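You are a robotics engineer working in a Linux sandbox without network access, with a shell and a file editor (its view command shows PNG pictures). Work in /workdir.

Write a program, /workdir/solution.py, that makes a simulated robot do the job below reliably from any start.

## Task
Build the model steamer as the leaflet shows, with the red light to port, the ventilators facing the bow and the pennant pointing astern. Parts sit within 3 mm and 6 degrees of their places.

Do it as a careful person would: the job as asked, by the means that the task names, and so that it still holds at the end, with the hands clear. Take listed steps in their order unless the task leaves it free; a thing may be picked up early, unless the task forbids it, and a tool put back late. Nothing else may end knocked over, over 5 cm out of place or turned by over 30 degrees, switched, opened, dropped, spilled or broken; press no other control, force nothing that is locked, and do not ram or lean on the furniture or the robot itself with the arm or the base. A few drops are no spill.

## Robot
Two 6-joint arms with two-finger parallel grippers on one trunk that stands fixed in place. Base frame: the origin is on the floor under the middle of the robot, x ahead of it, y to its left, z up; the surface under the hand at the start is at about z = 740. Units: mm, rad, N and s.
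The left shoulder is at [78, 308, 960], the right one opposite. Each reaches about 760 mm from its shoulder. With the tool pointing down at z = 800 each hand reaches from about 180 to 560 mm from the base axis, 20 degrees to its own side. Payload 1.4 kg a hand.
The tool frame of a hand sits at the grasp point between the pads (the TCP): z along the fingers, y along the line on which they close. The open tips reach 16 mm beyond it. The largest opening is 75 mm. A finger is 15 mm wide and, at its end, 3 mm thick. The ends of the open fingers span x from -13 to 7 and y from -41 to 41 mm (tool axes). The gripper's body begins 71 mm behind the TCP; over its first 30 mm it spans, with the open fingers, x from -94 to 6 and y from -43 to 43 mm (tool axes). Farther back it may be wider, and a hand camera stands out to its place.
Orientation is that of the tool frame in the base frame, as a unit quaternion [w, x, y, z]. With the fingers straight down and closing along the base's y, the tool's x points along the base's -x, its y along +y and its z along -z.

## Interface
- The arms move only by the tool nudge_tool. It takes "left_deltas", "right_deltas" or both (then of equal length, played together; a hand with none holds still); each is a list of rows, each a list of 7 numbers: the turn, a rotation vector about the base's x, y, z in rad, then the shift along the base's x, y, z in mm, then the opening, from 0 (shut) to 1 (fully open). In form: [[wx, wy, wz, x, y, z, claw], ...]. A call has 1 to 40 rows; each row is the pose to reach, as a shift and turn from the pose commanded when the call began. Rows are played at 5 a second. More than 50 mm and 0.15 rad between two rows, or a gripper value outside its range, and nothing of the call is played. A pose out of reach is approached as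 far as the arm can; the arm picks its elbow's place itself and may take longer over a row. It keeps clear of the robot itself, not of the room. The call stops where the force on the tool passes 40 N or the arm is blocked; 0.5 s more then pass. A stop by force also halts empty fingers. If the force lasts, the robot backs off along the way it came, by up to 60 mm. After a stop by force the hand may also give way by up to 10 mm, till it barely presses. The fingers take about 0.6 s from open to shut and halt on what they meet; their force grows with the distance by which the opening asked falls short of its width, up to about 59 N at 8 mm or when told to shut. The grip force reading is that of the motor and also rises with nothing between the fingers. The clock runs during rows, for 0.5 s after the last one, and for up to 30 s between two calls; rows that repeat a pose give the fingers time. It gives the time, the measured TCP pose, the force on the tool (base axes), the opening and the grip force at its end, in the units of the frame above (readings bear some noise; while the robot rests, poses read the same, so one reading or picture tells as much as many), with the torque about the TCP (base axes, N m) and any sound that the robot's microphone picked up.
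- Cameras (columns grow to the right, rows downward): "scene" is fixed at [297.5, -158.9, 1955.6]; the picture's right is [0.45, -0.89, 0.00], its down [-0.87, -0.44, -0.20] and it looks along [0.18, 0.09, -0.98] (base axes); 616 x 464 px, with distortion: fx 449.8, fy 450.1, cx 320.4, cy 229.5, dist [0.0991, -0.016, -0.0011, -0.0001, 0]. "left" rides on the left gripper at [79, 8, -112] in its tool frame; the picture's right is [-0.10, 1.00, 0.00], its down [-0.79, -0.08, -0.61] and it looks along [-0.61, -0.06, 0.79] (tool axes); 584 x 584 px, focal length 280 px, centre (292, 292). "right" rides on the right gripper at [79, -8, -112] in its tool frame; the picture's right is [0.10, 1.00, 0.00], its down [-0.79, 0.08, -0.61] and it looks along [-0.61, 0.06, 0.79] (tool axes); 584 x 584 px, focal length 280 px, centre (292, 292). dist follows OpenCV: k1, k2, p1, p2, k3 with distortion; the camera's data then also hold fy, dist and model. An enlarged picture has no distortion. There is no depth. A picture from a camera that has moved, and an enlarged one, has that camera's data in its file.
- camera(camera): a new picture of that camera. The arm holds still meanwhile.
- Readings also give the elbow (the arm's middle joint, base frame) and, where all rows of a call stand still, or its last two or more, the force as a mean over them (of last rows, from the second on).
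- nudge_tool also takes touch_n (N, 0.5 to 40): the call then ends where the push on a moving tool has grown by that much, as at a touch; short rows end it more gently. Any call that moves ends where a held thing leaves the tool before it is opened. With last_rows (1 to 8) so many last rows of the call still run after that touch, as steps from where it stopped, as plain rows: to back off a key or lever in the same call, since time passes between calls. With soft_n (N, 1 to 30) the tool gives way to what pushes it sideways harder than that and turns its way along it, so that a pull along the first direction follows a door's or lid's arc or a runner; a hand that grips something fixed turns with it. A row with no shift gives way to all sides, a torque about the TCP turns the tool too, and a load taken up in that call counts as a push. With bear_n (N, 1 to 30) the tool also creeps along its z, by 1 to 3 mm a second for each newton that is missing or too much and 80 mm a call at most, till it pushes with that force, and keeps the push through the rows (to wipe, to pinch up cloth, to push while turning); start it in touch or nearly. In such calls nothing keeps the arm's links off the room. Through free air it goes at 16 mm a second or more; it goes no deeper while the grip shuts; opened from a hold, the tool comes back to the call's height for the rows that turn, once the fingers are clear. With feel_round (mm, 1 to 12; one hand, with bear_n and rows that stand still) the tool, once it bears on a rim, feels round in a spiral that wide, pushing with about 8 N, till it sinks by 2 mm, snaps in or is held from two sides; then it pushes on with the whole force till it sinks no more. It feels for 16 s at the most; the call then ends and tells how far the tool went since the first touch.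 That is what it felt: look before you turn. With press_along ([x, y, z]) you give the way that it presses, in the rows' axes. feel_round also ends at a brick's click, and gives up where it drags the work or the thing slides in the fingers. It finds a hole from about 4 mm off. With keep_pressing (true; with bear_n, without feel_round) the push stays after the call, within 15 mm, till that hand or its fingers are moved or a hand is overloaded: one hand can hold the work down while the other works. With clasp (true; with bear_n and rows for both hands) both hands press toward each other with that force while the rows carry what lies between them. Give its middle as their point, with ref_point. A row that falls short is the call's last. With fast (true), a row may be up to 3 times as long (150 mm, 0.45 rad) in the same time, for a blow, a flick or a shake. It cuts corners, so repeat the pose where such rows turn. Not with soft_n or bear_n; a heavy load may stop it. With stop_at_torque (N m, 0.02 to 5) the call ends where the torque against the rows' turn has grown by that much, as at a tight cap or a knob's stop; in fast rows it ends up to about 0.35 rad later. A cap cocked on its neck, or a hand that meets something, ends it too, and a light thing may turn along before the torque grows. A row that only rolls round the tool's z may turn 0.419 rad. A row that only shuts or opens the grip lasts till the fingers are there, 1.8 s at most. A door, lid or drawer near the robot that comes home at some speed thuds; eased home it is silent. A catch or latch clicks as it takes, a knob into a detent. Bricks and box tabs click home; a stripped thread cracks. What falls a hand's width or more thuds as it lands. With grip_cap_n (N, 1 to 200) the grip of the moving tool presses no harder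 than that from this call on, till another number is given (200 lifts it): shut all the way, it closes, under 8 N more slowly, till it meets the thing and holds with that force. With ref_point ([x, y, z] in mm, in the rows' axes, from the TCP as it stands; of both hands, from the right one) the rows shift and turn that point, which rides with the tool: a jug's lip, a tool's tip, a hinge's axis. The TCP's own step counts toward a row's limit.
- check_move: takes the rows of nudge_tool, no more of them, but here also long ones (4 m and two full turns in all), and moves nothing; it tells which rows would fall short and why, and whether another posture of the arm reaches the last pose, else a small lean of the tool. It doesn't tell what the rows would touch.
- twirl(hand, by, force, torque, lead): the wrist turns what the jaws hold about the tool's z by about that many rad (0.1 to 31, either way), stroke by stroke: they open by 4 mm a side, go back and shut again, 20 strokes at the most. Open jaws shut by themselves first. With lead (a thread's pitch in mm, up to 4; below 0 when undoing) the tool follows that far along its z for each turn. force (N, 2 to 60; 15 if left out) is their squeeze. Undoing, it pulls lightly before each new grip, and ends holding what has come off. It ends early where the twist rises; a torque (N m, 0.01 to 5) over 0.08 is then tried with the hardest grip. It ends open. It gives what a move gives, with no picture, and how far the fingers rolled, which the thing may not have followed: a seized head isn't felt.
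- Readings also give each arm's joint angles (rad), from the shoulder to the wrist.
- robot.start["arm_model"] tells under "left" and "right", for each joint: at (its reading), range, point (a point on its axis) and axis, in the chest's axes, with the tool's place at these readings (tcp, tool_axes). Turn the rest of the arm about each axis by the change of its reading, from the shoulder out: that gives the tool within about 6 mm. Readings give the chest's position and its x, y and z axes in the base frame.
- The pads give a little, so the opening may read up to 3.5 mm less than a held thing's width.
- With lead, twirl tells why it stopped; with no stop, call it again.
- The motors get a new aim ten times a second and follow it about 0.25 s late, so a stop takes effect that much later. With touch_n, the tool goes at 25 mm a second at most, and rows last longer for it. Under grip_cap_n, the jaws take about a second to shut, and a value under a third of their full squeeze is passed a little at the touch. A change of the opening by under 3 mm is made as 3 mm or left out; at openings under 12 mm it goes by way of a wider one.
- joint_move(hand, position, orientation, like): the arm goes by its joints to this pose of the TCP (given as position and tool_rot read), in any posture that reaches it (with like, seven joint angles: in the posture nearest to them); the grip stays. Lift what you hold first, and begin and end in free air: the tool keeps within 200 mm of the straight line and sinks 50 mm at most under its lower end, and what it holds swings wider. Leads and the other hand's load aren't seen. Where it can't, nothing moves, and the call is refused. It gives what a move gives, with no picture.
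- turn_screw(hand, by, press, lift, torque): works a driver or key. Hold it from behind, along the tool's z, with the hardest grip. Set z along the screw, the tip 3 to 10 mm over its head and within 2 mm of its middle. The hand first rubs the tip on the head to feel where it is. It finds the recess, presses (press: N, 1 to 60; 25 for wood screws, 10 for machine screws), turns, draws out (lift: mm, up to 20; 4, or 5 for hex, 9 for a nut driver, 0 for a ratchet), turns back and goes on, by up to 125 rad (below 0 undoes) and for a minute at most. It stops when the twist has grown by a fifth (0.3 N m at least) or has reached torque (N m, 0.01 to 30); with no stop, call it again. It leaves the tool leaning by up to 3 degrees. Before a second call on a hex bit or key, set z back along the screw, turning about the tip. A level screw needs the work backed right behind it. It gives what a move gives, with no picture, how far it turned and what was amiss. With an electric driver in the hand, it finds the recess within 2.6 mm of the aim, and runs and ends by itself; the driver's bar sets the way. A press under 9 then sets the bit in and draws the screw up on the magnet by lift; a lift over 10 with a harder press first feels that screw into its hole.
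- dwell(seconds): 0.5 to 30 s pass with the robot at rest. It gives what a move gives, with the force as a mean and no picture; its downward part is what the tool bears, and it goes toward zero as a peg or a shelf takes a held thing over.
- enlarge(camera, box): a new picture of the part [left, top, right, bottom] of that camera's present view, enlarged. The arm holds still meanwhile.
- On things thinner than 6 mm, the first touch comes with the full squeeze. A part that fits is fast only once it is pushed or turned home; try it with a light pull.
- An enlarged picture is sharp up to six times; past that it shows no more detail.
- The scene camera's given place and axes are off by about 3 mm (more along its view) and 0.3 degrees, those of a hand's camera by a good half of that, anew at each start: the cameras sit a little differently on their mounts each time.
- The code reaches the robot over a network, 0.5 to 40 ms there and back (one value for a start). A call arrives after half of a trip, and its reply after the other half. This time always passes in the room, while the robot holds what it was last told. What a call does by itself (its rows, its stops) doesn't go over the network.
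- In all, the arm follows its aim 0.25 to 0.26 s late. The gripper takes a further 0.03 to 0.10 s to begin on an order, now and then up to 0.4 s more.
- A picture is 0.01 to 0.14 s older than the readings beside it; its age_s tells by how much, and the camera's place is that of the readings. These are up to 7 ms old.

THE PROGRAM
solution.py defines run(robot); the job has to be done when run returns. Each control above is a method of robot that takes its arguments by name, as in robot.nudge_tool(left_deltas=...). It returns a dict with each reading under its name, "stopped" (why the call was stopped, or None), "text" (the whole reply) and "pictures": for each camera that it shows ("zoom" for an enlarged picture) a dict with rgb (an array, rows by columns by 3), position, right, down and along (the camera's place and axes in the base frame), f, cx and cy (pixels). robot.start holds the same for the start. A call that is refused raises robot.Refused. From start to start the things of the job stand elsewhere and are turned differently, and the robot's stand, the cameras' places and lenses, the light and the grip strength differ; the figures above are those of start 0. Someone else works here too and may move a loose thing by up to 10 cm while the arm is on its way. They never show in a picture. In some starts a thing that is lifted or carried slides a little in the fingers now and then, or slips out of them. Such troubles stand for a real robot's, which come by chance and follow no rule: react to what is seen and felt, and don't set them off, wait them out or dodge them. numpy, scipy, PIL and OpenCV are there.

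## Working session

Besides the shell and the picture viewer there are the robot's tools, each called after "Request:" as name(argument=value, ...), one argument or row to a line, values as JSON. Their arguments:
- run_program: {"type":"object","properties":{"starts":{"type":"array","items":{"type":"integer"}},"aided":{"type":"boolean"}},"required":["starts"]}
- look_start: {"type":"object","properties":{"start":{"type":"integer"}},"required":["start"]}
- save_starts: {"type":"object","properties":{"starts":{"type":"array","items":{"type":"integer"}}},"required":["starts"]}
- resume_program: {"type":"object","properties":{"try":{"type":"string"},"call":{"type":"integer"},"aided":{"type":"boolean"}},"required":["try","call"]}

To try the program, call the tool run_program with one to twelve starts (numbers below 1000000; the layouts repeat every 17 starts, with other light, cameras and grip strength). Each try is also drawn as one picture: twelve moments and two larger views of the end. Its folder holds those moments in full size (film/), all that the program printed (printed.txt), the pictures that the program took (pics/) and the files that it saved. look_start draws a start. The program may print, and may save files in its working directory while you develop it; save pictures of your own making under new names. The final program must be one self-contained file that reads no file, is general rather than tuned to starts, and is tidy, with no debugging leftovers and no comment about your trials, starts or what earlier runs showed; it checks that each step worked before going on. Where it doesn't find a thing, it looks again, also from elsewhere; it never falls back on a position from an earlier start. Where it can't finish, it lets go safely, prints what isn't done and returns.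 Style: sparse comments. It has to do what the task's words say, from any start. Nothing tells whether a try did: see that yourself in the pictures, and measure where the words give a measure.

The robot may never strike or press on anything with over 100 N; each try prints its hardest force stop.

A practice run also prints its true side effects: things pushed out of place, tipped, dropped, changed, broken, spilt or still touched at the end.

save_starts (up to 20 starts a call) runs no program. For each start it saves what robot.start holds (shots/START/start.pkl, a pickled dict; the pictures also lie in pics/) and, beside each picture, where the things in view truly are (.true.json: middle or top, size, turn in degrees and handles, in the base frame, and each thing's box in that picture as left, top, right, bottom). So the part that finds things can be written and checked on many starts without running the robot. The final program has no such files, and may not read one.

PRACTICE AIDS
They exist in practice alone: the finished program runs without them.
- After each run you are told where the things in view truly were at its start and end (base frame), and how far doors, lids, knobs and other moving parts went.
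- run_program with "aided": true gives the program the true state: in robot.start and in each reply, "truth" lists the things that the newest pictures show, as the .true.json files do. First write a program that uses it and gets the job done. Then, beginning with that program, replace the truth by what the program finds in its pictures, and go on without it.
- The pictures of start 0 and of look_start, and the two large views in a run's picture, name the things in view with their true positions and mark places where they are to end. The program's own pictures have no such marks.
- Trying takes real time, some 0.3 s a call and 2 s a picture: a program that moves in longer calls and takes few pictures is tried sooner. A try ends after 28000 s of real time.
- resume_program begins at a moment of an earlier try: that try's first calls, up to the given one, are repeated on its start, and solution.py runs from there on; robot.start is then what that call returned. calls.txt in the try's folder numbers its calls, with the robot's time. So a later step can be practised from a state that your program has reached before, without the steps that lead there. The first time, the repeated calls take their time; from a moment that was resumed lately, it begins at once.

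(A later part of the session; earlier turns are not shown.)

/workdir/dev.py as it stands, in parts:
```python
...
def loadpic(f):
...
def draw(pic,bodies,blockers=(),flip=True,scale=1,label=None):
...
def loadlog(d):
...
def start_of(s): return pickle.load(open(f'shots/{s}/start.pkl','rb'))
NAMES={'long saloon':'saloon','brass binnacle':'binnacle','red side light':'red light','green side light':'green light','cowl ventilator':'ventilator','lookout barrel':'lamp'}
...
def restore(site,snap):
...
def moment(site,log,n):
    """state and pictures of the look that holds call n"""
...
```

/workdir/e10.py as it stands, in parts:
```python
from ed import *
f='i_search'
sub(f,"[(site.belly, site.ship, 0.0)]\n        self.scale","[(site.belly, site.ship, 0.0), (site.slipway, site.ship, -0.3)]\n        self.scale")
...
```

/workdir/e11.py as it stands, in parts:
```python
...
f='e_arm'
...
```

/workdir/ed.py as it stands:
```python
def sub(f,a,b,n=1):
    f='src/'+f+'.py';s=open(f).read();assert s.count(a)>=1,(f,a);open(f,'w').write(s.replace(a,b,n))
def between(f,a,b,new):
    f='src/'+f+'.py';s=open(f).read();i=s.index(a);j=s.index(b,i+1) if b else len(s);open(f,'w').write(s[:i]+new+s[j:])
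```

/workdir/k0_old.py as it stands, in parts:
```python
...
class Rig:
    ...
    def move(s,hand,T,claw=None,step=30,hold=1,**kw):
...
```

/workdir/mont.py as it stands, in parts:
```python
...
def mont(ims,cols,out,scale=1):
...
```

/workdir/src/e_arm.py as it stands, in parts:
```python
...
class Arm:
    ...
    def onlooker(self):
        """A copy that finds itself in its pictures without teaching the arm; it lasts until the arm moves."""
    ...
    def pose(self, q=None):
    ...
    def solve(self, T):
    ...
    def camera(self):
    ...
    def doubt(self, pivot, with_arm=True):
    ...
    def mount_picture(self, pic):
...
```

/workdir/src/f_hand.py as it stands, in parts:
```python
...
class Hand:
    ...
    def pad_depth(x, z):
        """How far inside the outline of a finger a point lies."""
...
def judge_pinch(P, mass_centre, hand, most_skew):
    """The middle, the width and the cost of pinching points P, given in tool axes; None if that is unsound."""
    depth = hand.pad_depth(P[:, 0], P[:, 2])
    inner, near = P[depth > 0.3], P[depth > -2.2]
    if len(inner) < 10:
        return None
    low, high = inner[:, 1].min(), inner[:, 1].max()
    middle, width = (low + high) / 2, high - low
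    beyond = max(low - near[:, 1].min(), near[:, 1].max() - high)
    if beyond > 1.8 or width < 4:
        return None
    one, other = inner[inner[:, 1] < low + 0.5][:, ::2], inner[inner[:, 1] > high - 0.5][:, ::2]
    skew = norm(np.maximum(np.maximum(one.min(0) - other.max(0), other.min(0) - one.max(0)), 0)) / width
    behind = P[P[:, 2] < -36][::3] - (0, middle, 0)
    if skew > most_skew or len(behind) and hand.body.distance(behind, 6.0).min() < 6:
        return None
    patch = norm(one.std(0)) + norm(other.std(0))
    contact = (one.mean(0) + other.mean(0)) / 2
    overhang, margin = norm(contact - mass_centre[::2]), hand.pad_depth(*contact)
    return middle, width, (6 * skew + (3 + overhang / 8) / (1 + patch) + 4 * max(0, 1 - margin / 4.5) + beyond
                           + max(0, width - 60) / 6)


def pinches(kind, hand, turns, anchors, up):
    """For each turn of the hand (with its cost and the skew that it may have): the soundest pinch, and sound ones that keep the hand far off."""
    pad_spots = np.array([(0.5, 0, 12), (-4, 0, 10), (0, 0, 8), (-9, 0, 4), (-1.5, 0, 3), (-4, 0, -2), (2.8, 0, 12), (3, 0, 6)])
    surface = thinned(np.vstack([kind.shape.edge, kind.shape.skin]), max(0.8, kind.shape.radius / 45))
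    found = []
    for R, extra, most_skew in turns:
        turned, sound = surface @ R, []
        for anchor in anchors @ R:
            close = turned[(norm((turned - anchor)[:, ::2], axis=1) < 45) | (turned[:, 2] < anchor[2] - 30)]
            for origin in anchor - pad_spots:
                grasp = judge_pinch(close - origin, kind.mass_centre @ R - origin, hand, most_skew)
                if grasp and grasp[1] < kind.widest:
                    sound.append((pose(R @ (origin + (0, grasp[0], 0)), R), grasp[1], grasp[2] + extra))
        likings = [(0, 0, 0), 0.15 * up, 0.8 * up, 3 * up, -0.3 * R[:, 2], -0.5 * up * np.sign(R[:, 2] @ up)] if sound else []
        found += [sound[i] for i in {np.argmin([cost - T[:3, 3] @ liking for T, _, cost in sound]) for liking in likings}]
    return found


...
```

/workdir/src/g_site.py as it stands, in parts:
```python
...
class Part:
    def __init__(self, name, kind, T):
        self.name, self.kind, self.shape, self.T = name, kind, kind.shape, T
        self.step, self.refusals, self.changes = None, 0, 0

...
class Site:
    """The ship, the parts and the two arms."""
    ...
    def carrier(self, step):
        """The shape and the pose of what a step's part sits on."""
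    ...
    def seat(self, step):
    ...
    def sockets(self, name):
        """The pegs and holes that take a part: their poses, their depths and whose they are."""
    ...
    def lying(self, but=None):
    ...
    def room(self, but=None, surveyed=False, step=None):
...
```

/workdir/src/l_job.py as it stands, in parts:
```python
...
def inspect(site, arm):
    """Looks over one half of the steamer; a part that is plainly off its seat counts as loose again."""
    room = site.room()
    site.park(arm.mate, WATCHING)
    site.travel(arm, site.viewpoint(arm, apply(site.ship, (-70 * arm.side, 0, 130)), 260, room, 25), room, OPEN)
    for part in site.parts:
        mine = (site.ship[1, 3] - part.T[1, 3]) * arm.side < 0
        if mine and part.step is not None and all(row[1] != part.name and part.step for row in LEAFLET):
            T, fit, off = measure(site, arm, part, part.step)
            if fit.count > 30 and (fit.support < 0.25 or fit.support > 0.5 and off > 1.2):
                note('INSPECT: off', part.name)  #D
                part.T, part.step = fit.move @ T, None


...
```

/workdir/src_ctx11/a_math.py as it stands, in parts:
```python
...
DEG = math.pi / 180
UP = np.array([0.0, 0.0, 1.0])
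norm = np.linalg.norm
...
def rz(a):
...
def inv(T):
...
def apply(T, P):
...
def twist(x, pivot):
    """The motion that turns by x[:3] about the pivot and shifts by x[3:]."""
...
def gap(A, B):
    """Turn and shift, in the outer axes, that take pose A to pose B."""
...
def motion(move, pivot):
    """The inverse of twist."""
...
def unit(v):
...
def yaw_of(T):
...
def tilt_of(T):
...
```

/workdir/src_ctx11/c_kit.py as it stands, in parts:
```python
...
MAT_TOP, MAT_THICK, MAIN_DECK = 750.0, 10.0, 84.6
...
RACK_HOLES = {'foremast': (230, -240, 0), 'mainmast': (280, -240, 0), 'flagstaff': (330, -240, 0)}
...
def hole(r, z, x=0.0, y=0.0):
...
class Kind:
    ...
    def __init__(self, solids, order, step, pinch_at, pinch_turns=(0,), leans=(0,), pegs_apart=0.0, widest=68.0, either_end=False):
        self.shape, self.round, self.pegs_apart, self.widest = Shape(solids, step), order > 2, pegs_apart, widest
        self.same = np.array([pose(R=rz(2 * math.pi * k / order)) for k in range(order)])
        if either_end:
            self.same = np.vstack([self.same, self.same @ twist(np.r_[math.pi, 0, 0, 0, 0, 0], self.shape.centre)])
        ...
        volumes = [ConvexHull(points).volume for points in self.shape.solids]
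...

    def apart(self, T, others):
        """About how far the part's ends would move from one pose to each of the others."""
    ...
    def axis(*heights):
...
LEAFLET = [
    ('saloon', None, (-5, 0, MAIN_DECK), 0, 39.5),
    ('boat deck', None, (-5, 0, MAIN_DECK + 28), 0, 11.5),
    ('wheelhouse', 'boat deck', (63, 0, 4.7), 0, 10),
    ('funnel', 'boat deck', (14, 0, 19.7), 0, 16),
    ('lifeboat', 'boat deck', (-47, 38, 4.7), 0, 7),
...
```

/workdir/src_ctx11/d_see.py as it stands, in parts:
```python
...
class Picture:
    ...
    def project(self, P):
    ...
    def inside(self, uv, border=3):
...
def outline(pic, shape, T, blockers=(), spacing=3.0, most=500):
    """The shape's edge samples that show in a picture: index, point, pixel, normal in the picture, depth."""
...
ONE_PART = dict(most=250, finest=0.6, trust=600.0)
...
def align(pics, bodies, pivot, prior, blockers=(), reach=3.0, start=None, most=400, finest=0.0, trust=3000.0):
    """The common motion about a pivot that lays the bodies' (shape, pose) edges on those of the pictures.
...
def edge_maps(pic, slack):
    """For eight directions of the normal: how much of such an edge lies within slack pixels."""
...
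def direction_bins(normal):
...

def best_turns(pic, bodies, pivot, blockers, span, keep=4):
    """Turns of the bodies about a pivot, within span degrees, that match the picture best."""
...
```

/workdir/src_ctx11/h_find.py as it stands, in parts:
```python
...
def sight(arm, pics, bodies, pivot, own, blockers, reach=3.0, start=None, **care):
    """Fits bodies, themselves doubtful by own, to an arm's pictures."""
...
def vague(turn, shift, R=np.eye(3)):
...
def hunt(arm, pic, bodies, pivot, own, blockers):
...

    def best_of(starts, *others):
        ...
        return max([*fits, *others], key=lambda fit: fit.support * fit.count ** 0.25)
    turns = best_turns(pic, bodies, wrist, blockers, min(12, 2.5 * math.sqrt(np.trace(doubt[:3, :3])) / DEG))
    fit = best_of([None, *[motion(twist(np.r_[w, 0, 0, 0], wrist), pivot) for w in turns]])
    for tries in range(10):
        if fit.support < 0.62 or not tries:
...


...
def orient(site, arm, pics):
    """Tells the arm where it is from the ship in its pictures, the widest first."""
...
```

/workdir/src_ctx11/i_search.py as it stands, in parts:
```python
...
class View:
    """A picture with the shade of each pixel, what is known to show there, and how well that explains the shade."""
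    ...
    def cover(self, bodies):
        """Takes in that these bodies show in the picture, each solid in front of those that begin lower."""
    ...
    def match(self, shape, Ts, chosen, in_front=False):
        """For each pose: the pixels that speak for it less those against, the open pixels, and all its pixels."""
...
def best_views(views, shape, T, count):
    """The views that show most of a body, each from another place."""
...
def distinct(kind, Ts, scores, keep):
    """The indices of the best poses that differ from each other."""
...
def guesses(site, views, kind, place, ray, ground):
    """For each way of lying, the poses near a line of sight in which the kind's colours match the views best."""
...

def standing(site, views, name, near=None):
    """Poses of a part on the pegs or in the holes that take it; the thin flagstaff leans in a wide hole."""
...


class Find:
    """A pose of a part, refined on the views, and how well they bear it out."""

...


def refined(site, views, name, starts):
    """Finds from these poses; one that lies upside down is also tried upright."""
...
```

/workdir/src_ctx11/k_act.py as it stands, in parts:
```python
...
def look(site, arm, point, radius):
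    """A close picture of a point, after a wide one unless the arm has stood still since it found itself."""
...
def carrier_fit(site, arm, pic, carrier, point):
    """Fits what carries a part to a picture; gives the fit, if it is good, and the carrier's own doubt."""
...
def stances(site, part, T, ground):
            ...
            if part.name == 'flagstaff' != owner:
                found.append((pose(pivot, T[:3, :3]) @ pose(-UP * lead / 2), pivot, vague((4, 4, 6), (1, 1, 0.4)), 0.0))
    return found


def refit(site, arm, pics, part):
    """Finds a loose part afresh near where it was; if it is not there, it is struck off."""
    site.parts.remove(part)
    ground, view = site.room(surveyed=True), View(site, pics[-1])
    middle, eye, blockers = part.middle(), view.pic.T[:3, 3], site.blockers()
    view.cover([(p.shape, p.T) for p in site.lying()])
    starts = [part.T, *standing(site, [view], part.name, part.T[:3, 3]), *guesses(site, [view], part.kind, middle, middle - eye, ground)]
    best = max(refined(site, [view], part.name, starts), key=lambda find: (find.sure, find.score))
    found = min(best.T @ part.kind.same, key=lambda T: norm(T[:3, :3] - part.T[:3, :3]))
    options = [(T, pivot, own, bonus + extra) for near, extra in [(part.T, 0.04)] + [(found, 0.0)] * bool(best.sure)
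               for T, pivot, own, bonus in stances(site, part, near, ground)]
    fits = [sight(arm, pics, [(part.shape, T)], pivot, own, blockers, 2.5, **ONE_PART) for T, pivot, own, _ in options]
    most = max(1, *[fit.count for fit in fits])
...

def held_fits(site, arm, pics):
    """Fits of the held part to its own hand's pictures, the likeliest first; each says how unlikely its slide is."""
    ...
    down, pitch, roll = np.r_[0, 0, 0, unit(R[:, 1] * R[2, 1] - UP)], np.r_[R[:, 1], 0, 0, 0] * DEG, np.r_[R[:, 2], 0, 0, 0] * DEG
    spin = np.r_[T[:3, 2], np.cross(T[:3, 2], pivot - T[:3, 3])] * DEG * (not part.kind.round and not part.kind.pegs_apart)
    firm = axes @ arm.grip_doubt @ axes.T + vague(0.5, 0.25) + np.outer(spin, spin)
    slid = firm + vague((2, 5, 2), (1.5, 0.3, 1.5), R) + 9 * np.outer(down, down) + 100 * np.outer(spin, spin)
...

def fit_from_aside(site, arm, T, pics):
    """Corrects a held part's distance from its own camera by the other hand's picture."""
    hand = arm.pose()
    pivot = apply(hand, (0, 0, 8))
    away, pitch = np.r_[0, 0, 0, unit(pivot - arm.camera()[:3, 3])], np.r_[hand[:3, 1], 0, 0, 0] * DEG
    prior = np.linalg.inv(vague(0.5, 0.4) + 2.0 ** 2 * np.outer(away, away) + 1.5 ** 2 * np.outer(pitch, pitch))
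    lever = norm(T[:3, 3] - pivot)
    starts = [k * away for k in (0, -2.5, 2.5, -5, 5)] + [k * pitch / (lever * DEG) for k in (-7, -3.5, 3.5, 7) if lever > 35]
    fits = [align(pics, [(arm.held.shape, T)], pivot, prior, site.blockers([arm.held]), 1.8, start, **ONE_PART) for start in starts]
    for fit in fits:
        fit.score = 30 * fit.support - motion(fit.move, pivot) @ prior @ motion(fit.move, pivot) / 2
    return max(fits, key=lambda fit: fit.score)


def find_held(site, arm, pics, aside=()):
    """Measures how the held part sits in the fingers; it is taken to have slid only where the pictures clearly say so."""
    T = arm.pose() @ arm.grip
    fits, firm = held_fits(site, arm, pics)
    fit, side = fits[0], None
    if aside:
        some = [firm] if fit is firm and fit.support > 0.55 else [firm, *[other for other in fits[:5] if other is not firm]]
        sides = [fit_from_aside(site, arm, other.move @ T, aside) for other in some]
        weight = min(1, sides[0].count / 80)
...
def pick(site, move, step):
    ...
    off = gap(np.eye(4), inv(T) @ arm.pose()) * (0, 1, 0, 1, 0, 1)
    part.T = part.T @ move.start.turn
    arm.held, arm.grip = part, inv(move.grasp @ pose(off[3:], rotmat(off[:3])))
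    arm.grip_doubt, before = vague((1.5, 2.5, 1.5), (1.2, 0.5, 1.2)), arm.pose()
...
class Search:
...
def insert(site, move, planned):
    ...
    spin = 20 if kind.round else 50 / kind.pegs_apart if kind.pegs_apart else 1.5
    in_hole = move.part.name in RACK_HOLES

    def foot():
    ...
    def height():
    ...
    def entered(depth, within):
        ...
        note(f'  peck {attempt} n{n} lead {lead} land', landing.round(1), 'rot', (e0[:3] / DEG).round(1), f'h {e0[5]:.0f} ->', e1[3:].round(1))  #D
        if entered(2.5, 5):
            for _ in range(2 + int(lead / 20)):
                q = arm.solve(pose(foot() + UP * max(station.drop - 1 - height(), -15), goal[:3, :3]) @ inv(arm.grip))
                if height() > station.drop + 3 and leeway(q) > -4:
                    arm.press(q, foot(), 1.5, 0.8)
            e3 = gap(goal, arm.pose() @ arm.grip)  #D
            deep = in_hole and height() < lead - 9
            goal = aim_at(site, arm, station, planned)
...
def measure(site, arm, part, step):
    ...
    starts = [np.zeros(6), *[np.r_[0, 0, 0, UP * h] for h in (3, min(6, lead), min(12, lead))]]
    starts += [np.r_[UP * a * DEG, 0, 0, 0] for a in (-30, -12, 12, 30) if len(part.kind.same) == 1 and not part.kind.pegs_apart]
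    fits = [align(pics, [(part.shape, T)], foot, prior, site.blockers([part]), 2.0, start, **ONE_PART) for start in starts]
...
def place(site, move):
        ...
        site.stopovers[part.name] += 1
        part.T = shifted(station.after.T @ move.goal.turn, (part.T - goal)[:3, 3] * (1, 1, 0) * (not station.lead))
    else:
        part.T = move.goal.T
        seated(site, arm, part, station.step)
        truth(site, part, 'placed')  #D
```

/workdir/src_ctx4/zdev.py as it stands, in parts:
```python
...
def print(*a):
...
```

View /workdir/v/m.png

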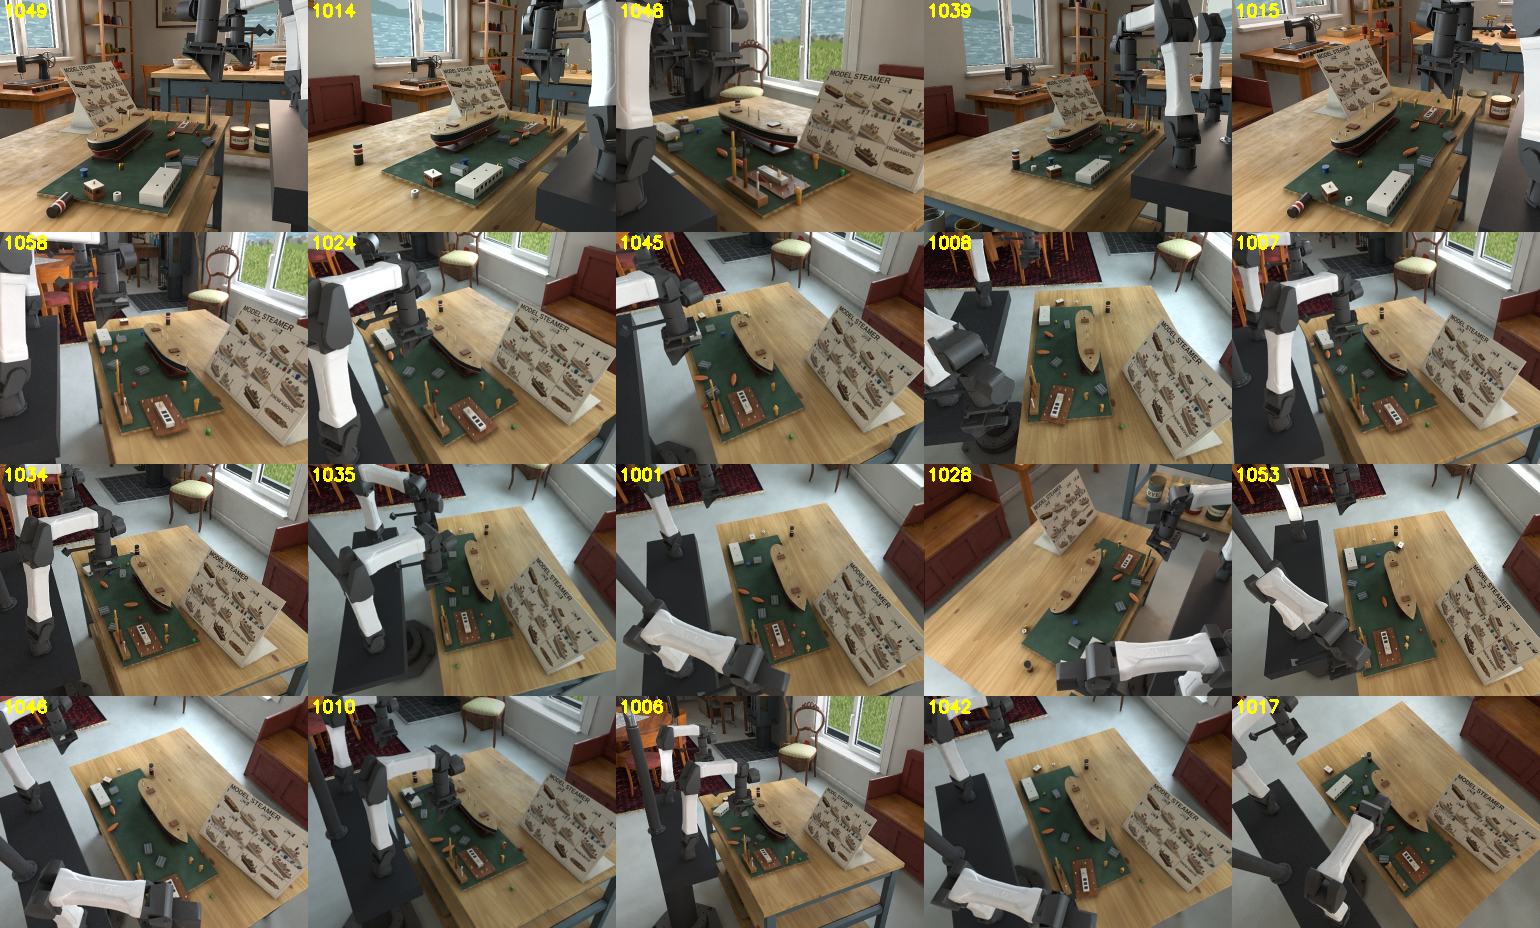

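```bash
cd /workdir && export OMP_NUM_THREADS=1 OPENBLAS_NUM_THREADS=1 && cat > t85.py <<'E'
"pre-pick looks at the flagstaff in a stopover: belief after the refit"
import dev
from dev import *
dev.note=lambda *a:0
site=Site(NS(start=start_of(0)));ims=[]
for r in sys.argv[1:]:
    log=loadlog('runs/'+r)
    for n in [e['at'] for e in log if e['call']=='mark' and e['tag']=='refit' and e['name']=='flagstaff']:
        arm,pics=moment(site,log,n)
        part=next(p for p in site.parts if p.name=='flagstaff');T0=inv(site.ship)@part.T
        if not (200<T0[0,3]<300 and T0[1,3]<-220): continue
        orient(site,arm,pics)
        try: refit(site,arm,pics,part);ok='ok'
        except Trouble: ok='LOST'
        T=inv(site.ship)@part.T
        print(r,n,ok,'before yaw %.0f'%(yaw_of(T0)/DEG),'foot',T[:3,3].round(1),'lean %.0f toward %.0f yaw %.0f'%(tilt_of(T)/DEG,math.atan2(T[1,2],T[0,2])/DEG,yaw_of(T)/DEG))
        ims.append(draw(pics[-1],[(site.slipway,site.ship),(part.shape,part.T)],label=f'{r[-2:]}:{n} {ok}'))
mont(ims,4,'v/m.png',0.62)
E
python3 t85.py 019_start{37,38,41,42,46}
```

```text
019_start37 794 ok before yaw 120 foot [ 232.1 -243.7    0.8] lean 22 toward 120 yaw 113
019_start37 797 ok before yaw 113 foot [ 232.5 -243.5    1. ] lean 23 toward 124 yaw 111
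019_start38 645 LOST before yaw 180 foot [ 230. -240.    0.] lean 0 toward 0 yaw 180
019_start38 656 ok before yaw -169 foot [ 233.  -243.2    0.6] lean 22 toward 135 yaw -169
019_start41 698 ok before yaw 90 foot [ 232. -243.   -0.] lean 16 toward 110 yaw 121
019_start41 701 ok before yaw 121 foot [ 230.1 -243.    -0.1] lean 15 toward 88 yaw 119
019_start42 760 LOST before yaw 150 foot [ 280. -240.    0.] lean 0 toward 0 yaw 150
019_start42 769 LOST before yaw 147 foot [ 280.2 -236.4    0.2] lean 13 toward 152 yaw 147
019_start42 778 ok before yaw 149 foot [ 283.5 -241.6    0.1] lean 18 toward 153 yaw 163
019_start42 782 ok before yaw 163 foot [ 283.5 -241.5    0.6] lean 20 toward 145 yaw 87
019_start42 785 ok before yaw 87 foot [ 283.2 -242.9    0.6] lean 22 toward 134 yaw 74
019_start46 849 ok before yaw 150 foot [ 282.7 -239.7    0.2] lean 17 toward 169 yaw -180
019_start46 852 ok before yaw -180 foot [ 283.3 -240.6    0.5] lean 17 toward 164 yaw -179
```

View /workdir/v/m.png

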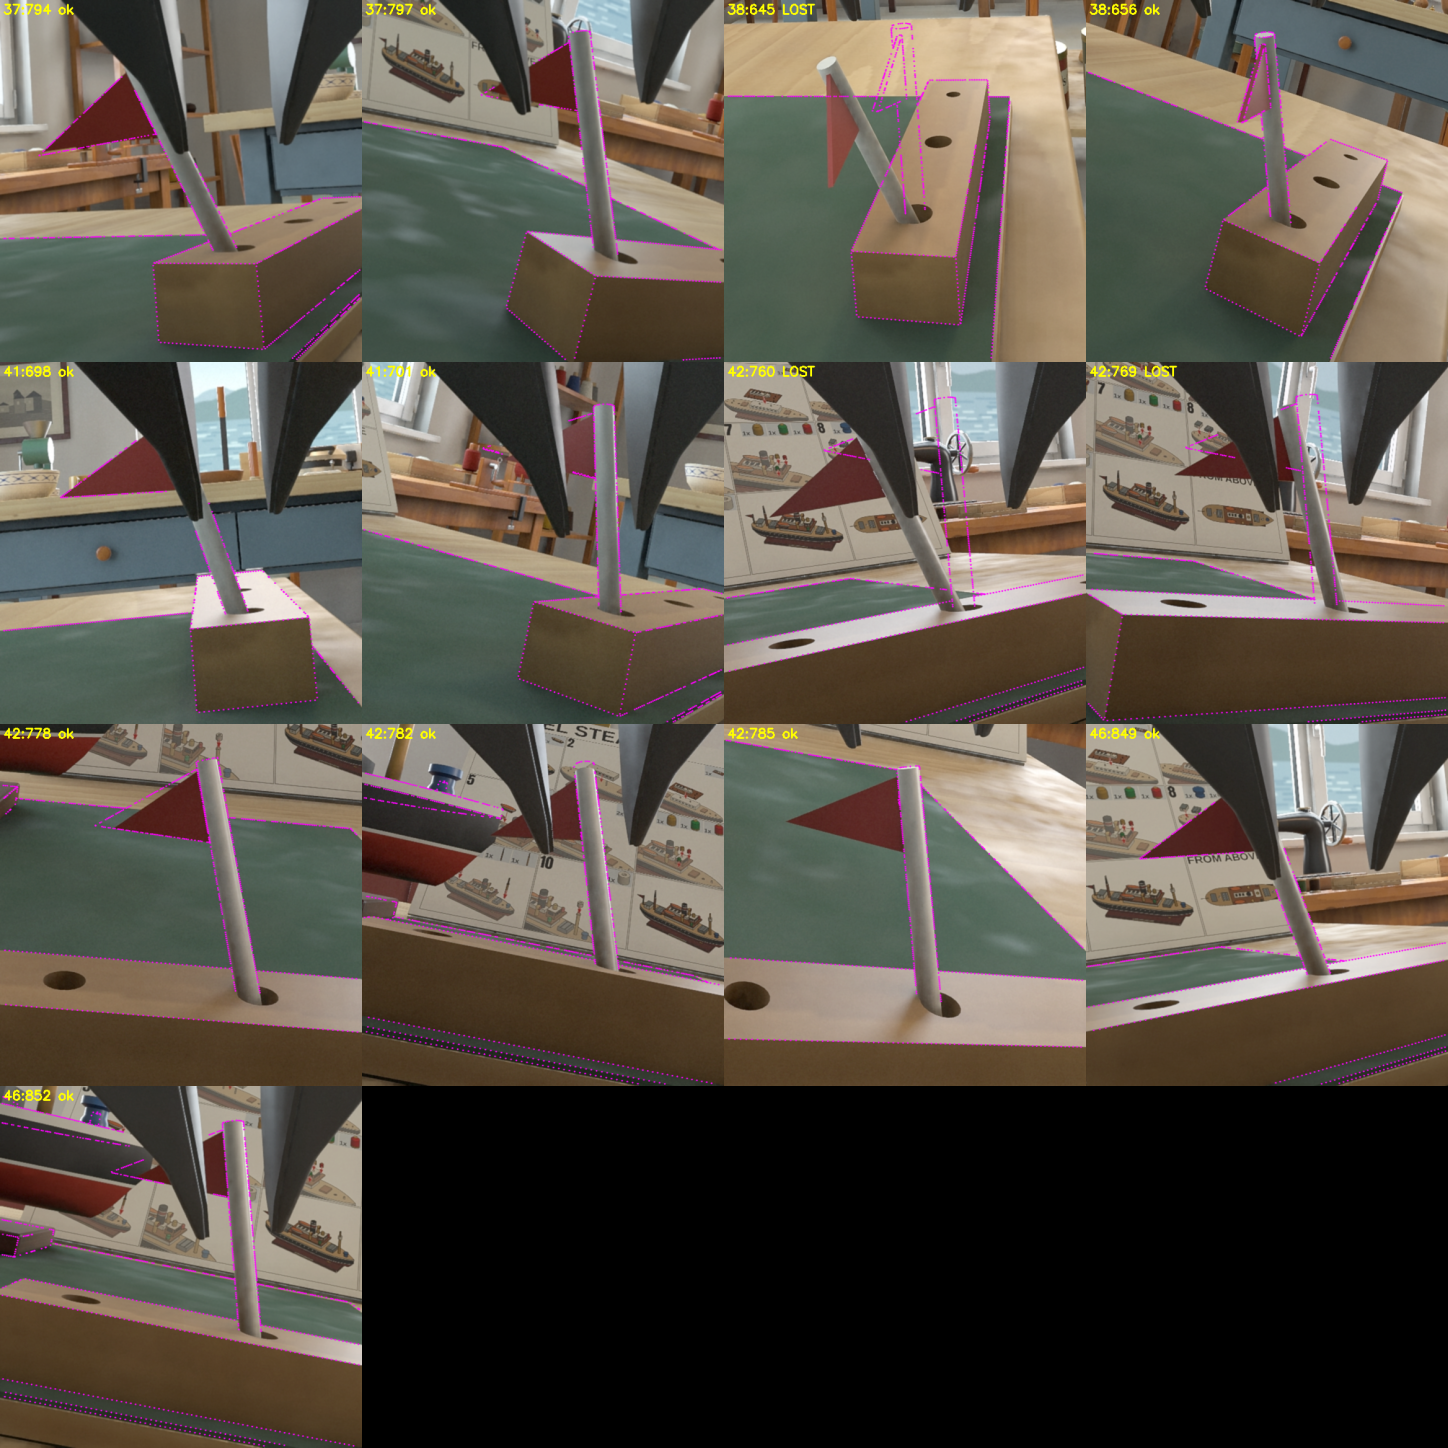

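```bash
cd /workdir && export OMP_NUM_THREADS=1 OPENBLAS_NUM_THREADS=1 && python3 - <<'E'
from ed import *
# spin-unstable pinches
sub('c_kit',"        self.same = np.array(","        self.spins = order == 1 and not pegs_apart\n        self.same = np.array(")
sub('f_hand',"4 * max(0, 1 - margin / 4.5)","4 * max(0, 1 - margin / (7 if width < 8 else 4.5))")
sub('f_hand',"def pinches(kind,","""def would_spin(P, axis, hand):
    \"\"\"Whether pinching points P, given in tool axes, turns them about an axis (point, direction).\"\"\"
    P = P[hand.pad_depth(P[:, 0], P[:, 2]) > -2]
    one, other = (np.ptp(apply(twist(np.r_[axis[1] * a * DEG, 0, 0, 0], axis[0]), P)[:, 1]) for a in (12, -12))
    return abs(one - other) > 1


def pinches(kind,""")
sub('f_hand',"""                if grasp and grasp[1] < kind.widest:
""","""                if grasp and grasp[1] < kind.widest and not (kind.spins and would_spin(close - origin, (-origin, R[2]), hand)):
""")
# leaning in a wide hole
between('i_search',"def standing(","class Find","""def leaning_in(socket, toward):
    \"\"\"The motion by which the thin flagstaff falls against the rim of a mast's hole.\"\"\"
    lean = 22 if socket[2, 3] < MAT_TOP + 30 else 10
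    return twist(np.r_[rz(toward)[:, 1] * lean * DEG, 0, 0, 0], socket[:3, 3] + 11.5 * UP)


def standing(site, views, name, near=None):
    \"\"\"Poses of a part on the pegs or in the holes that take it.\"\"\"
    kind, found = site.kinds[name], []
    spins = [pose(R=rz(a * DEG)) for a in range(0, 360, 360 if kind.round else 180 if kind.pegs_apart else 15)]
    for socket, lead, owner in site.sockets(name):
        shown = best_views(views, kind.shape, socket, 2) if near is None or norm((socket[:3, 3] - near)[:2]) < 35 else []
        if shown:
            leans = [leaning_in(socket, a * DEG) for a in range(0, 360, 6)] if name == 'flagstaff' != owner else []
            Ts = np.array([lean @ socket @ spin for lean in [np.eye(4), *leans] for spin in spins])
            scores = sum(view.match(kind.shape, Ts, slice(0, 400))[0] for view in shown)
            found += [Ts[i] for i in distinct(kind, Ts, scores, 4) if scores[i] > 0]
    return found


""")
sub('k_act',"""                found.append((pose(pivot, T[:3, :3]) @ pose(-UP * lead / 2), pivot, vague((4, 4, 6), (1, 1, 0.4)), 0.0))
""","""                lean = leaning_in(socket, math.atan2(T[1, 2], T[0, 2]))
                spin = np.r_[lean[:3, 2], 0, 0, 0] * 10 * DEG
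                leant = lean @ pose(socket[:3, 3], rz(yaw_of(inv(lean) @ T)))
                found.append((leant, pivot, vague((0.8, 0.8, 8), 0.4) + np.outer(spin, spin), 0.05))
""")
sub('k_act',"""    ground, view = site.room(surveyed=True), View(site, pics[-1])
    middle, eye, blockers = part.middle(), view.pic.T[:3, 3], site.blockers()
    view.cover([(p.shape, p.T) for p in site.lying()])
    starts = [part.T, *standing(site, [view], part.name, part.T[:3, 3]), *guesses(site, [view], part.kind, middle, middle - eye, ground)]
    best = max(refined(site, [view], part.name, starts), key=lambda find: (find.sure, find.score))
""","""    ground, views = site.room(surveyed=True), [View(site, pic) for pic in (pics[-1], *part.witness)]
    middle, eye, blockers = part.middle(), pics[-1].T[:3, 3], site.blockers()
    for view in views:
        view.cover([(p.shape, p.T) for p in site.lying()])
    upright = standing(site, views, part.name, part.T[:3, 3])
    starts = [part.T, *upright, *guesses(site, views, part.kind, middle, middle - eye, ground)]
    best = max(refined(site, views, part.name, starts), key=lambda find: (find.sure, find.score))
""")
sub('k_act',"""[(part.T, 0.04)] + [(found, 0.0)] * bool(best.sure)
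""","""[(part.T, 0.04)] + [(found, 0.0)] * bool(best.sure) + [(T, 0.0) for T in upright if part.kind.spins]
""")
sub('k_act',"fits = [sight(arm, pics, [(part.shape, T)], pivot, own, blockers, 2.5, **ONE_PART)","fits = [sight(arm, pics + part.witness, [(part.shape, T)], pivot, own, blockers, 2.5, **ONE_PART)")
sub('g_site',"self.step, self.refusals, self.changes = None, 0, 0","self.step, self.refusals, self.changes, self.witness = None, 0, 0, []")
sub('k_act',"    part.T = part.T @ move.start.turn\n","    part.T, part.witness = part.T @ move.start.turn, []\n")
sub('k_act',"""* (1, 1, 0) * (not station.lead))
""","""* (1, 1, 0) * (not station.lead))
        if part.name == 'flagstaff':
            pics = look(site, arm, part.middle(), 70)
            refit(site, arm, pics, part)
            part.witness = pics[-1:] * arm.oriented
""")
# side view
between('d_see',"def best_turns(",None,'''def best_moves(pic, bodies, pivot, blockers, moves, apart, slack=5, keep=4):
    """Of these motions about a pivot, those that match the picture best and shift the outline that many pixels apart."""
    found = [outline(pic, s, T, [*[(*b, 0.0) for b in bodies if b[1] is not T], *blockers], 6.0, 200) for s, T in bodies]
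    P, bins = np.vstack([f[1] for f in found]), direction_bins(np.vstack([f[3] for f in found]))
    if len(P) < 20:
        return [np.zeros(6)]

    def pixels(some):
        return pic.project((P - pivot) @ Rotation.from_rotvec(some[:, :3]).as_matrix().transpose(0, 2, 1) + pivot + some[:, None, 3:])[0]
    maps, scores, best = edge_maps(pic, slack), [], []
    for uv in map(pixels, np.array_split(moves, len(moves) // 250 + 1)):
        u, v = np.clip(uv + 0.5, 0, pic.size - 1).astype(int).transpose(2, 0, 1)
        scores.append((maps[bins, v, u] * pic.inside(uv)).sum(1))
    ranked = moves[np.argsort(-np.concatenate(scores))[:300]]
    for x, uv in zip(ranked, pixels(ranked)):
        if len(best) < keep and all(norm(uv - other, axis=1).max() > apart for _, other in best):
            best.append((x, uv))
    return [x for x, _ in best]
''')
sub('h_find',"""    turns = best_turns(pic, bodies, wrist, blockers, min(12, 2.5 * math.sqrt(np.trace(doubt[:3, :3])) / DEG))
    fit = best_of([None, *[motion(twist(np.r_[w, 0, 0, 0], wrist), pivot) for w in turns]])
""","""    steps = np.linspace(-1, 1, 15) * min(12 * DEG, 2.5 * math.sqrt(np.trace(doubt[:3, :3])))
    turns = np.array(list(itertools.product(steps, steps, steps, [0], [0], [0])))
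    fit = best_of([None, *[motion(twist(x, wrist), pivot) for x in best_moves(pic, bodies, wrist, blockers, turns, 18)]])
""")
sub('k_act',"""    spin = np.r_[T[:3, 2], np.cross(T[:3, 2], pivot - T[:3, 3])] * DEG * (not part.kind.round and not part.kind.pegs_apart)
""","""    spin = spin_of(part, T, pivot)
""")
sub('k_act',"def held_fits(","""def spin_of(part, T, pivot):
    \"\"\"A degree's turn about the part's own axis, if it can turn so on its seat and that shows.\"\"\"
    return np.r_[T[:3, 2], np.cross(T[:3, 2], pivot - T[:3, 3])] * DEG * part.kind.spins


def held_fits(""")
between('k_act',"def fit_from_aside(","def find_held(",'''def fit_from_aside(site, arm, T, pics):
    """Corrects by the other hand's picture what a held part's own camera sees badly: its distance, pitch and spin."""
    part, hand = arm.held, arm.pose()
    pivot, bodies, blockers = apply(hand, (0, 0, 8)), [(part.shape, T)], site.blockers([part])
    ways = np.array([np.r_[0, 0, 0, unit(pivot - arm.camera()[:3, 3])], np.r_[hand[:3, 1], 0, 0, 0] * DEG, spin_of(part, T, pivot)])

    def fitted(doubts, odds, start):
        prior = np.linalg.inv(vague(0.5, 0.4) + ways.T @ np.diag(np.square(doubts)) @ ways)
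        fit = align(pics, bodies, pivot, prior, blockers, 1.8, start, **ONE_PART)
        fit.cost = odds + motion(fit.move, pivot) @ prior @ motion(fit.move, pivot) / 2
        return fit
    fits = [fitted((2, 1.5, 3), 0, k * ways[0]) for k in (0, -2.5, 2.5, -5, 5)]
    if part.name in RACK_HOLES or part.kind.spins:
        grid = itertools.product(range(-9, 10), np.arange(-21, 22, 1.5), range(-40, 41, 8) if part.kind.spins else [0])
        starts = best_moves(pics[0], bodies, pivot, blockers, np.array(list(grid)) @ ways, 12, 7)
        fits += [fitted((4, 8, 16), 2.5, start) for start in starts]
    for fit in fits:
        fit.score = 30 * fit.support * min(1, fit.count / max(fits[0].count, 1)) ** 0.5 - fit.cost
    return max(fits, key=lambda fit: fit.score)


''')
sub('k_act',"if len(part.kind.same) == 1 and not part.kind.pegs_apart]","if part.kind.spins]")
# lamp
sub('k_act',"    in_hole = move.part.name in RACK_HOLES\n","    yielding = lead > 20 and not kind.pegs_apart\n")
sub('k_act',"""        if entered(2.5, 5):
            for _ in range(2 + int(lead / 20)):
                q = arm.solve(pose(foot() + UP * max(station.drop - 1 - height(), -15), goal[:3, :3]) @ inv(arm.grip))
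""","""        if entered(2.5, 7 if yielding else 5):
            x, y = goal[:2, 3] + landing if yielding else foot()[:2]
            for _ in range(2 + int(lead / 20)):
                q = arm.solve(pose((x, y, goal[2, 3] + max(station.drop - 1, height() - 15)), goal[:3, :3]) @ inv(arm.grip))
""")
sub('k_act',"deep = in_hole and height()","deep = yielding and height()")
sub('l_job',"off > 1.2","off > 1.3")
E
sed -i 's/if not (200<T0\[0,3\]<300 and T0\[1,3\]<-220): continue/if not (200<T0[0,3]<300 and T0[1,3]<-220): continue/' t85.py; time python3 t85.py 019_start{37,38,41,42,46}
```

```text
019_start37 794 ok before yaw 120 foot [ 233.1 -243.1    0.4] lean 22 toward 136 yaw 103
019_start37 797 ok before yaw 113 foot [ 232.5 -243.6    0.9] lean 23 toward 125 yaw 111
019_start38 645 ok before yaw 180 foot [ 233.  -243.2    0.7] lean 22 toward 135 yaw -169
019_start38 656 ok before yaw -169 foot [ 233.1 -243.1    0.6] lean 22 toward 135 yaw -169
019_start41 698 ok before yaw 90 foot [ 242.7 -242.8    1.2] lean 19 toward 128 yaw 84
019_start41 701 ok before yaw 121 foot [ 232.3 -242.1   -0.8] lean 14 toward 102 yaw 123
019_start42 760 ok before yaw 150 foot [ 283.2 -242.9    0.5] lean 22 toward 136 yaw 148
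019_start42 769 ok before yaw 147 foot [ 283.5 -242.5    0.5] lean 22 toward 143 yaw 141
019_start42 778 ok before yaw 149 foot [ 283.5 -242.9    0.4] lean 22 toward 136 yaw 148
019_start42 782 ok before yaw 163 foot [ 283.3 -243.     0.7] lean 22 toward 135 yaw 149
019_start42 785 ok before yaw 87 foot [ 283.3 -242.9    0.5] lean 22 toward 138 yaw 147
019_start46 849 ok before yaw 150 foot [ 288.3 -228.9    2. ] lean 21 toward -167 yaw 145
019_start46 852 ok before yaw -180 foot [ 283.6 -238.     0.6] lean 16 toward 169 yaw -179
real	0m22.573s
user	0m22.257s
sys	0m0.376s
```

```bash
cd /workdir && export OMP_NUM_THREADS=1 OPENBLAS_NUM_THREADS=1 && python3 - <<'E'
from ed import *
between('i_search',"def leaning_in(","def standing(",'''def leaning_in(socket, toward):
    """The motion by which the thin flagstaff falls against the rim of a mast's hole; toward the rack's corners it leans farther."""
    lean = math.atan((0.28 if socket[2, 3] < MAT_TOP + 30 else 0.15) / np.abs(rz(toward)[:, 0] @ socket[:3, :2]).max())
    return twist(np.r_[rz(toward)[:, 1] * lean, 0, 0, 0], socket[:3, 3] + 11.5 * UP)


''')
sub('i_search',"leaning_in(socket, a * DEG) for a in range(0, 360, 6)","leaning_in(socket, yaw_of(socket) + a * DEG) for a in range(0, 360, 5)")
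sub('k_act',"""                spin = np.r_[lean[:3, 2], 0, 0, 0] * 10 * DEG
                leant = lean @ pose(socket[:3, 3], rz(yaw_of(inv(lean) @ T)))
                found.append((leant, pivot, vague((0.8, 0.8, 8), 0.4) + np.outer(spin, spin), 0.05))
""","""                leant = lean @ pose(socket[:3, 3], rz(yaw_of(inv(lean) @ T)))
                found.append((leant, pivot, vague((1.5, 1.5, 10), (0.8, 0.8, 0.4), leant[:3, :3]), 0.05))
""")
E
time python3 t85.py 019_start{37,38,41,42,46}
```

```text
019_start37 794 ok before yaw 120 foot [ 233.3 -243.     0.4] lean 22 toward 138 yaw 102
019_start37 797 ok before yaw 113 foot [ 233.3 -242.9    0.5] lean 22 toward 134 yaw 101
019_start38 645 ok before yaw 180 foot [ 232.9 -243.2    0.7] lean 22 toward 135 yaw -169
019_start38 656 ok before yaw -169 foot [ 233.1 -243.1    0.6] lean 22 toward 135 yaw -169
019_start41 698 ok before yaw 90 foot [ 230.1 -242.9    0.1] lean 15 toward 88 yaw 90
019_start41 701 ok before yaw 121 foot [ 232.3 -242.1   -0.8] lean 14 toward 102 yaw 123
019_start42 760 ok before yaw 150 foot [ 283.3 -242.8    0.4] lean 22 toward 136 yaw 149
019_start42 769 ok before yaw 147 foot [ 283.2 -242.9    0.6] lean 22 toward 135 yaw 148
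019_start42 778 ok before yaw 149 foot [ 283.5 -243.     0.4] lean 22 toward 135 yaw 149
019_start42 782 ok before yaw 163 foot [ 283.5 -242.5    0.4] lean 22 toward 137 yaw 148
019_start42 785 ok before yaw 87 foot [ 283.1 -243.2    0.5] lean 22 toward 136 yaw 149
019_start46 849 ok before yaw 150 foot [ 282.1 -240.8    0.4] lean 16 toward 156 yaw 150
019_start46 852 ok before yaw -180 foot [ 283.4 -240.5    0.4] lean 16 toward 167 yaw -178
real	0m21.928s
user	0m21.738s
sys	0m0.280s
```

```bash
cd /workdir && export OMP_NUM_THREADS=1 OPENBLAS_NUM_THREADS=1 && cat > t86.py <<'E'
"t86 NAME RUN[:A:B]...: replays the two-view fit of a held part"
import dev
from dev import *
dev.note=lambda *a:0
site=Site(NS(start=start_of(0)));ims=[];name=sys.argv[1];last={}
dev.mark=lambda tag,**k:last.__setitem__(tag,k)
for a in sys.argv[2:]:
    r,*AB=a.split(':');A,B=map(int,AB or (0,9999));log=loadlog('runs/'+r);es={e['n']:e for e in log if e['call']!='mark'}
    for m in [e for e in log if e['call']=='mark' and e['tag']=='aside' and e['name']==name and A<=e['at']<=B]:
        n=m['at'];z=es[n];cam=z['kw']['camera']
        k=max(k for k in es if k<=n and es[k]['call']=='camera' and es[k]['kw']['camera']==cam)
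        own=max(k for k in es if k<=n and es[k]['call']=='enlarge' and es[k]['kw']['camera']!=cam)
        restore(site,z['snap']);mate=site.arms[cam=='right'];arm=mate.mate;mate.twin=None;eye=mate.onlooker()
        orient(site,eye,[eye.mount_picture(loadpic(es[j]['file'])) for j in (k,k+1)])
        pic=eye.mount_picture(loadpic(z['file']));T=arm.pose()@arm.grip
        near=min((site.seat(s) for s in range(19) if LEAFLET[s][0]==name and site.carrier(s)),key=lambda S:norm((S-T)[:3,3]))
        step=next(s for s in range(19) if LEAFLET[s][0]==name);car=site.carrier(step) if norm((near-T)[:2,3])<20 else (site.slipway,site.ship)
        fit,_=carrier_fit(site,eye,pic,car,apply(T,arm.held.shape.centre))
        if fit: pic.T=inv(fit.move)@pic.T
        pics=[arm.mount_picture(loadpic(es[j]['file'])) for j in (own-1,own) if es[j].get('file')]
        ok=find_held(site,arm,pics,[pic]);T1=arm.pose()@arm.grip;g=gap(T,T1)
        ts=[t for t in z['r'].get('truth',[]) if NAMES.get(t['name'],t['name'])==name];t=min(ts,key=lambda t:norm(t['centre']-apply(T1,arm.held.shape.centre))) if ts else None
        print(r[-2:],n,ok,f"own {last['held']['support']:.2f} side {last['aside']['support']:.2f}/{last['aside']['count']} (was {m['support']:.2f}) turn",(g[:3]/DEG).round(),'foot',g[3:].round(1),f'yaw {yaw_of(T1)/DEG:.0f}',f"true {t['yaw']:.0f}" if t else '')
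        for p in (pics[-1],pic): ims.append(draw(p,[(arm.held.shape,T1)],label=f'{r[-2:]}:{n}'))
mont(ims[:24],6,'v/m.png',0.43)
E
time python3 t86.py flagstaff 019_start37:800:890 019_start41:700:760 019_start46:855:900
```

```text
37 809 True own 0.54 side 0.77/78 (was 0.77) turn [ 0. -1.  1.] foot [-0.6 -0.5 -0.1] yaw 90 
37 813 True own 0.49 side 0.88/49 (was 0.87) turn [ 0. -1.  0.] foot [ 0.1 -0.1 -0.1] yaw 90 
37 819 True own 0.53 side 1.00/2 (was 1.00) turn [ 0. -0. -0.] foot [ 0.4  0.6 -0.2] yaw 90 
37 845 True own 0.63 side 0.79/105 (was 0.79) turn [-0. -2. -0.] foot [ 1.1 -0.1  0. ] yaw 90 
37 849 True own 0.63 side 0.88/63 (was 0.88) turn [-0. -0. -0.] foot [ 0.1  0.  -0. ] yaw 90 
37 857 True own 0.55 side 0.72/49 (was 0.74) turn [ 0. -0. -1.] foot [0.7 0.1 0. ] yaw 89 
37 881 True own 0.73 side 0.73/108 (was 0.72) turn [1. 0. 1.] foot [-0.5  1.   0. ] yaw 91 
37 885 True own 0.78 side 0.70/95 (was 0.69) turn [-0. -0.  1.] foot [ 0.2 -0.2  0.1] yaw 91 
41 713 True own 0.58 side 0.76/107 (was 0.75) turn [0. 4. 1.] foot [-2.2 -0.   0.8] yaw 90 
41 717 True own 0.53 side 0.71/119 (was 0.71) turn [ 0. -0. -1.] foot [-0.2 -0.  -0.4] yaw 89 
41 721 True own 0.53 side 0.76/90 (was 0.76) turn [ 0. -0.  0.] foot [-0.1  0.1  0.1] yaw 90 
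41 727 True own 0.12 side 0.62/61 (was 0.70) turn [ 0. -0.  1.] foot [ 0.2  0.3 -0.2] yaw 91 
41 749 True own 0.71 side 0.70/112 (was 0.69) turn [-0.  0.  0.] foot [ 0.4 -0.1  0. ] yaw 90 
41 753 True own 0.68 side 0.77/74 (was 0.77) turn [ 0. -0.  0.] foot [-0.1  0.   0.1] yaw 91 
41 759 True own 0.64 side 0.81/49 (was 0.80) turn [ 0. -0. -0.] foot [0.4 0.1 0. ] yaw 90 
46 865 True own 0.56 side 0.73/120 (was 0.46) turn [ -0.   8. -30.] foot [-0.8  1.   0.8] yaw 61 
46 869 True own 0.55 side 0.79/83 (was 0.42) turn [ -0.   7. -30.] foot [-1.8  0.9  0.3] yaw 60 
46 877 True own 0.40 side 0.77/74 (was 0.48) turn [  2.  13. -35.] foot [0.4 1.9 1.1] yaw 56 
46 882 True own 0.66 side 0.77/91 (was 0.43) turn [  1.  10. -16.] foot [ 0.2 -0.3 -3.8] yaw 74 
46 897 True own 0.41 side 0.36/85 (was 0.25) turn [ 0. -0.  2.] foot [ 0.7 -0.   0.1] yaw 92 
real	0m39.800s
user	0m39.175s
sys	0m0.532s
```

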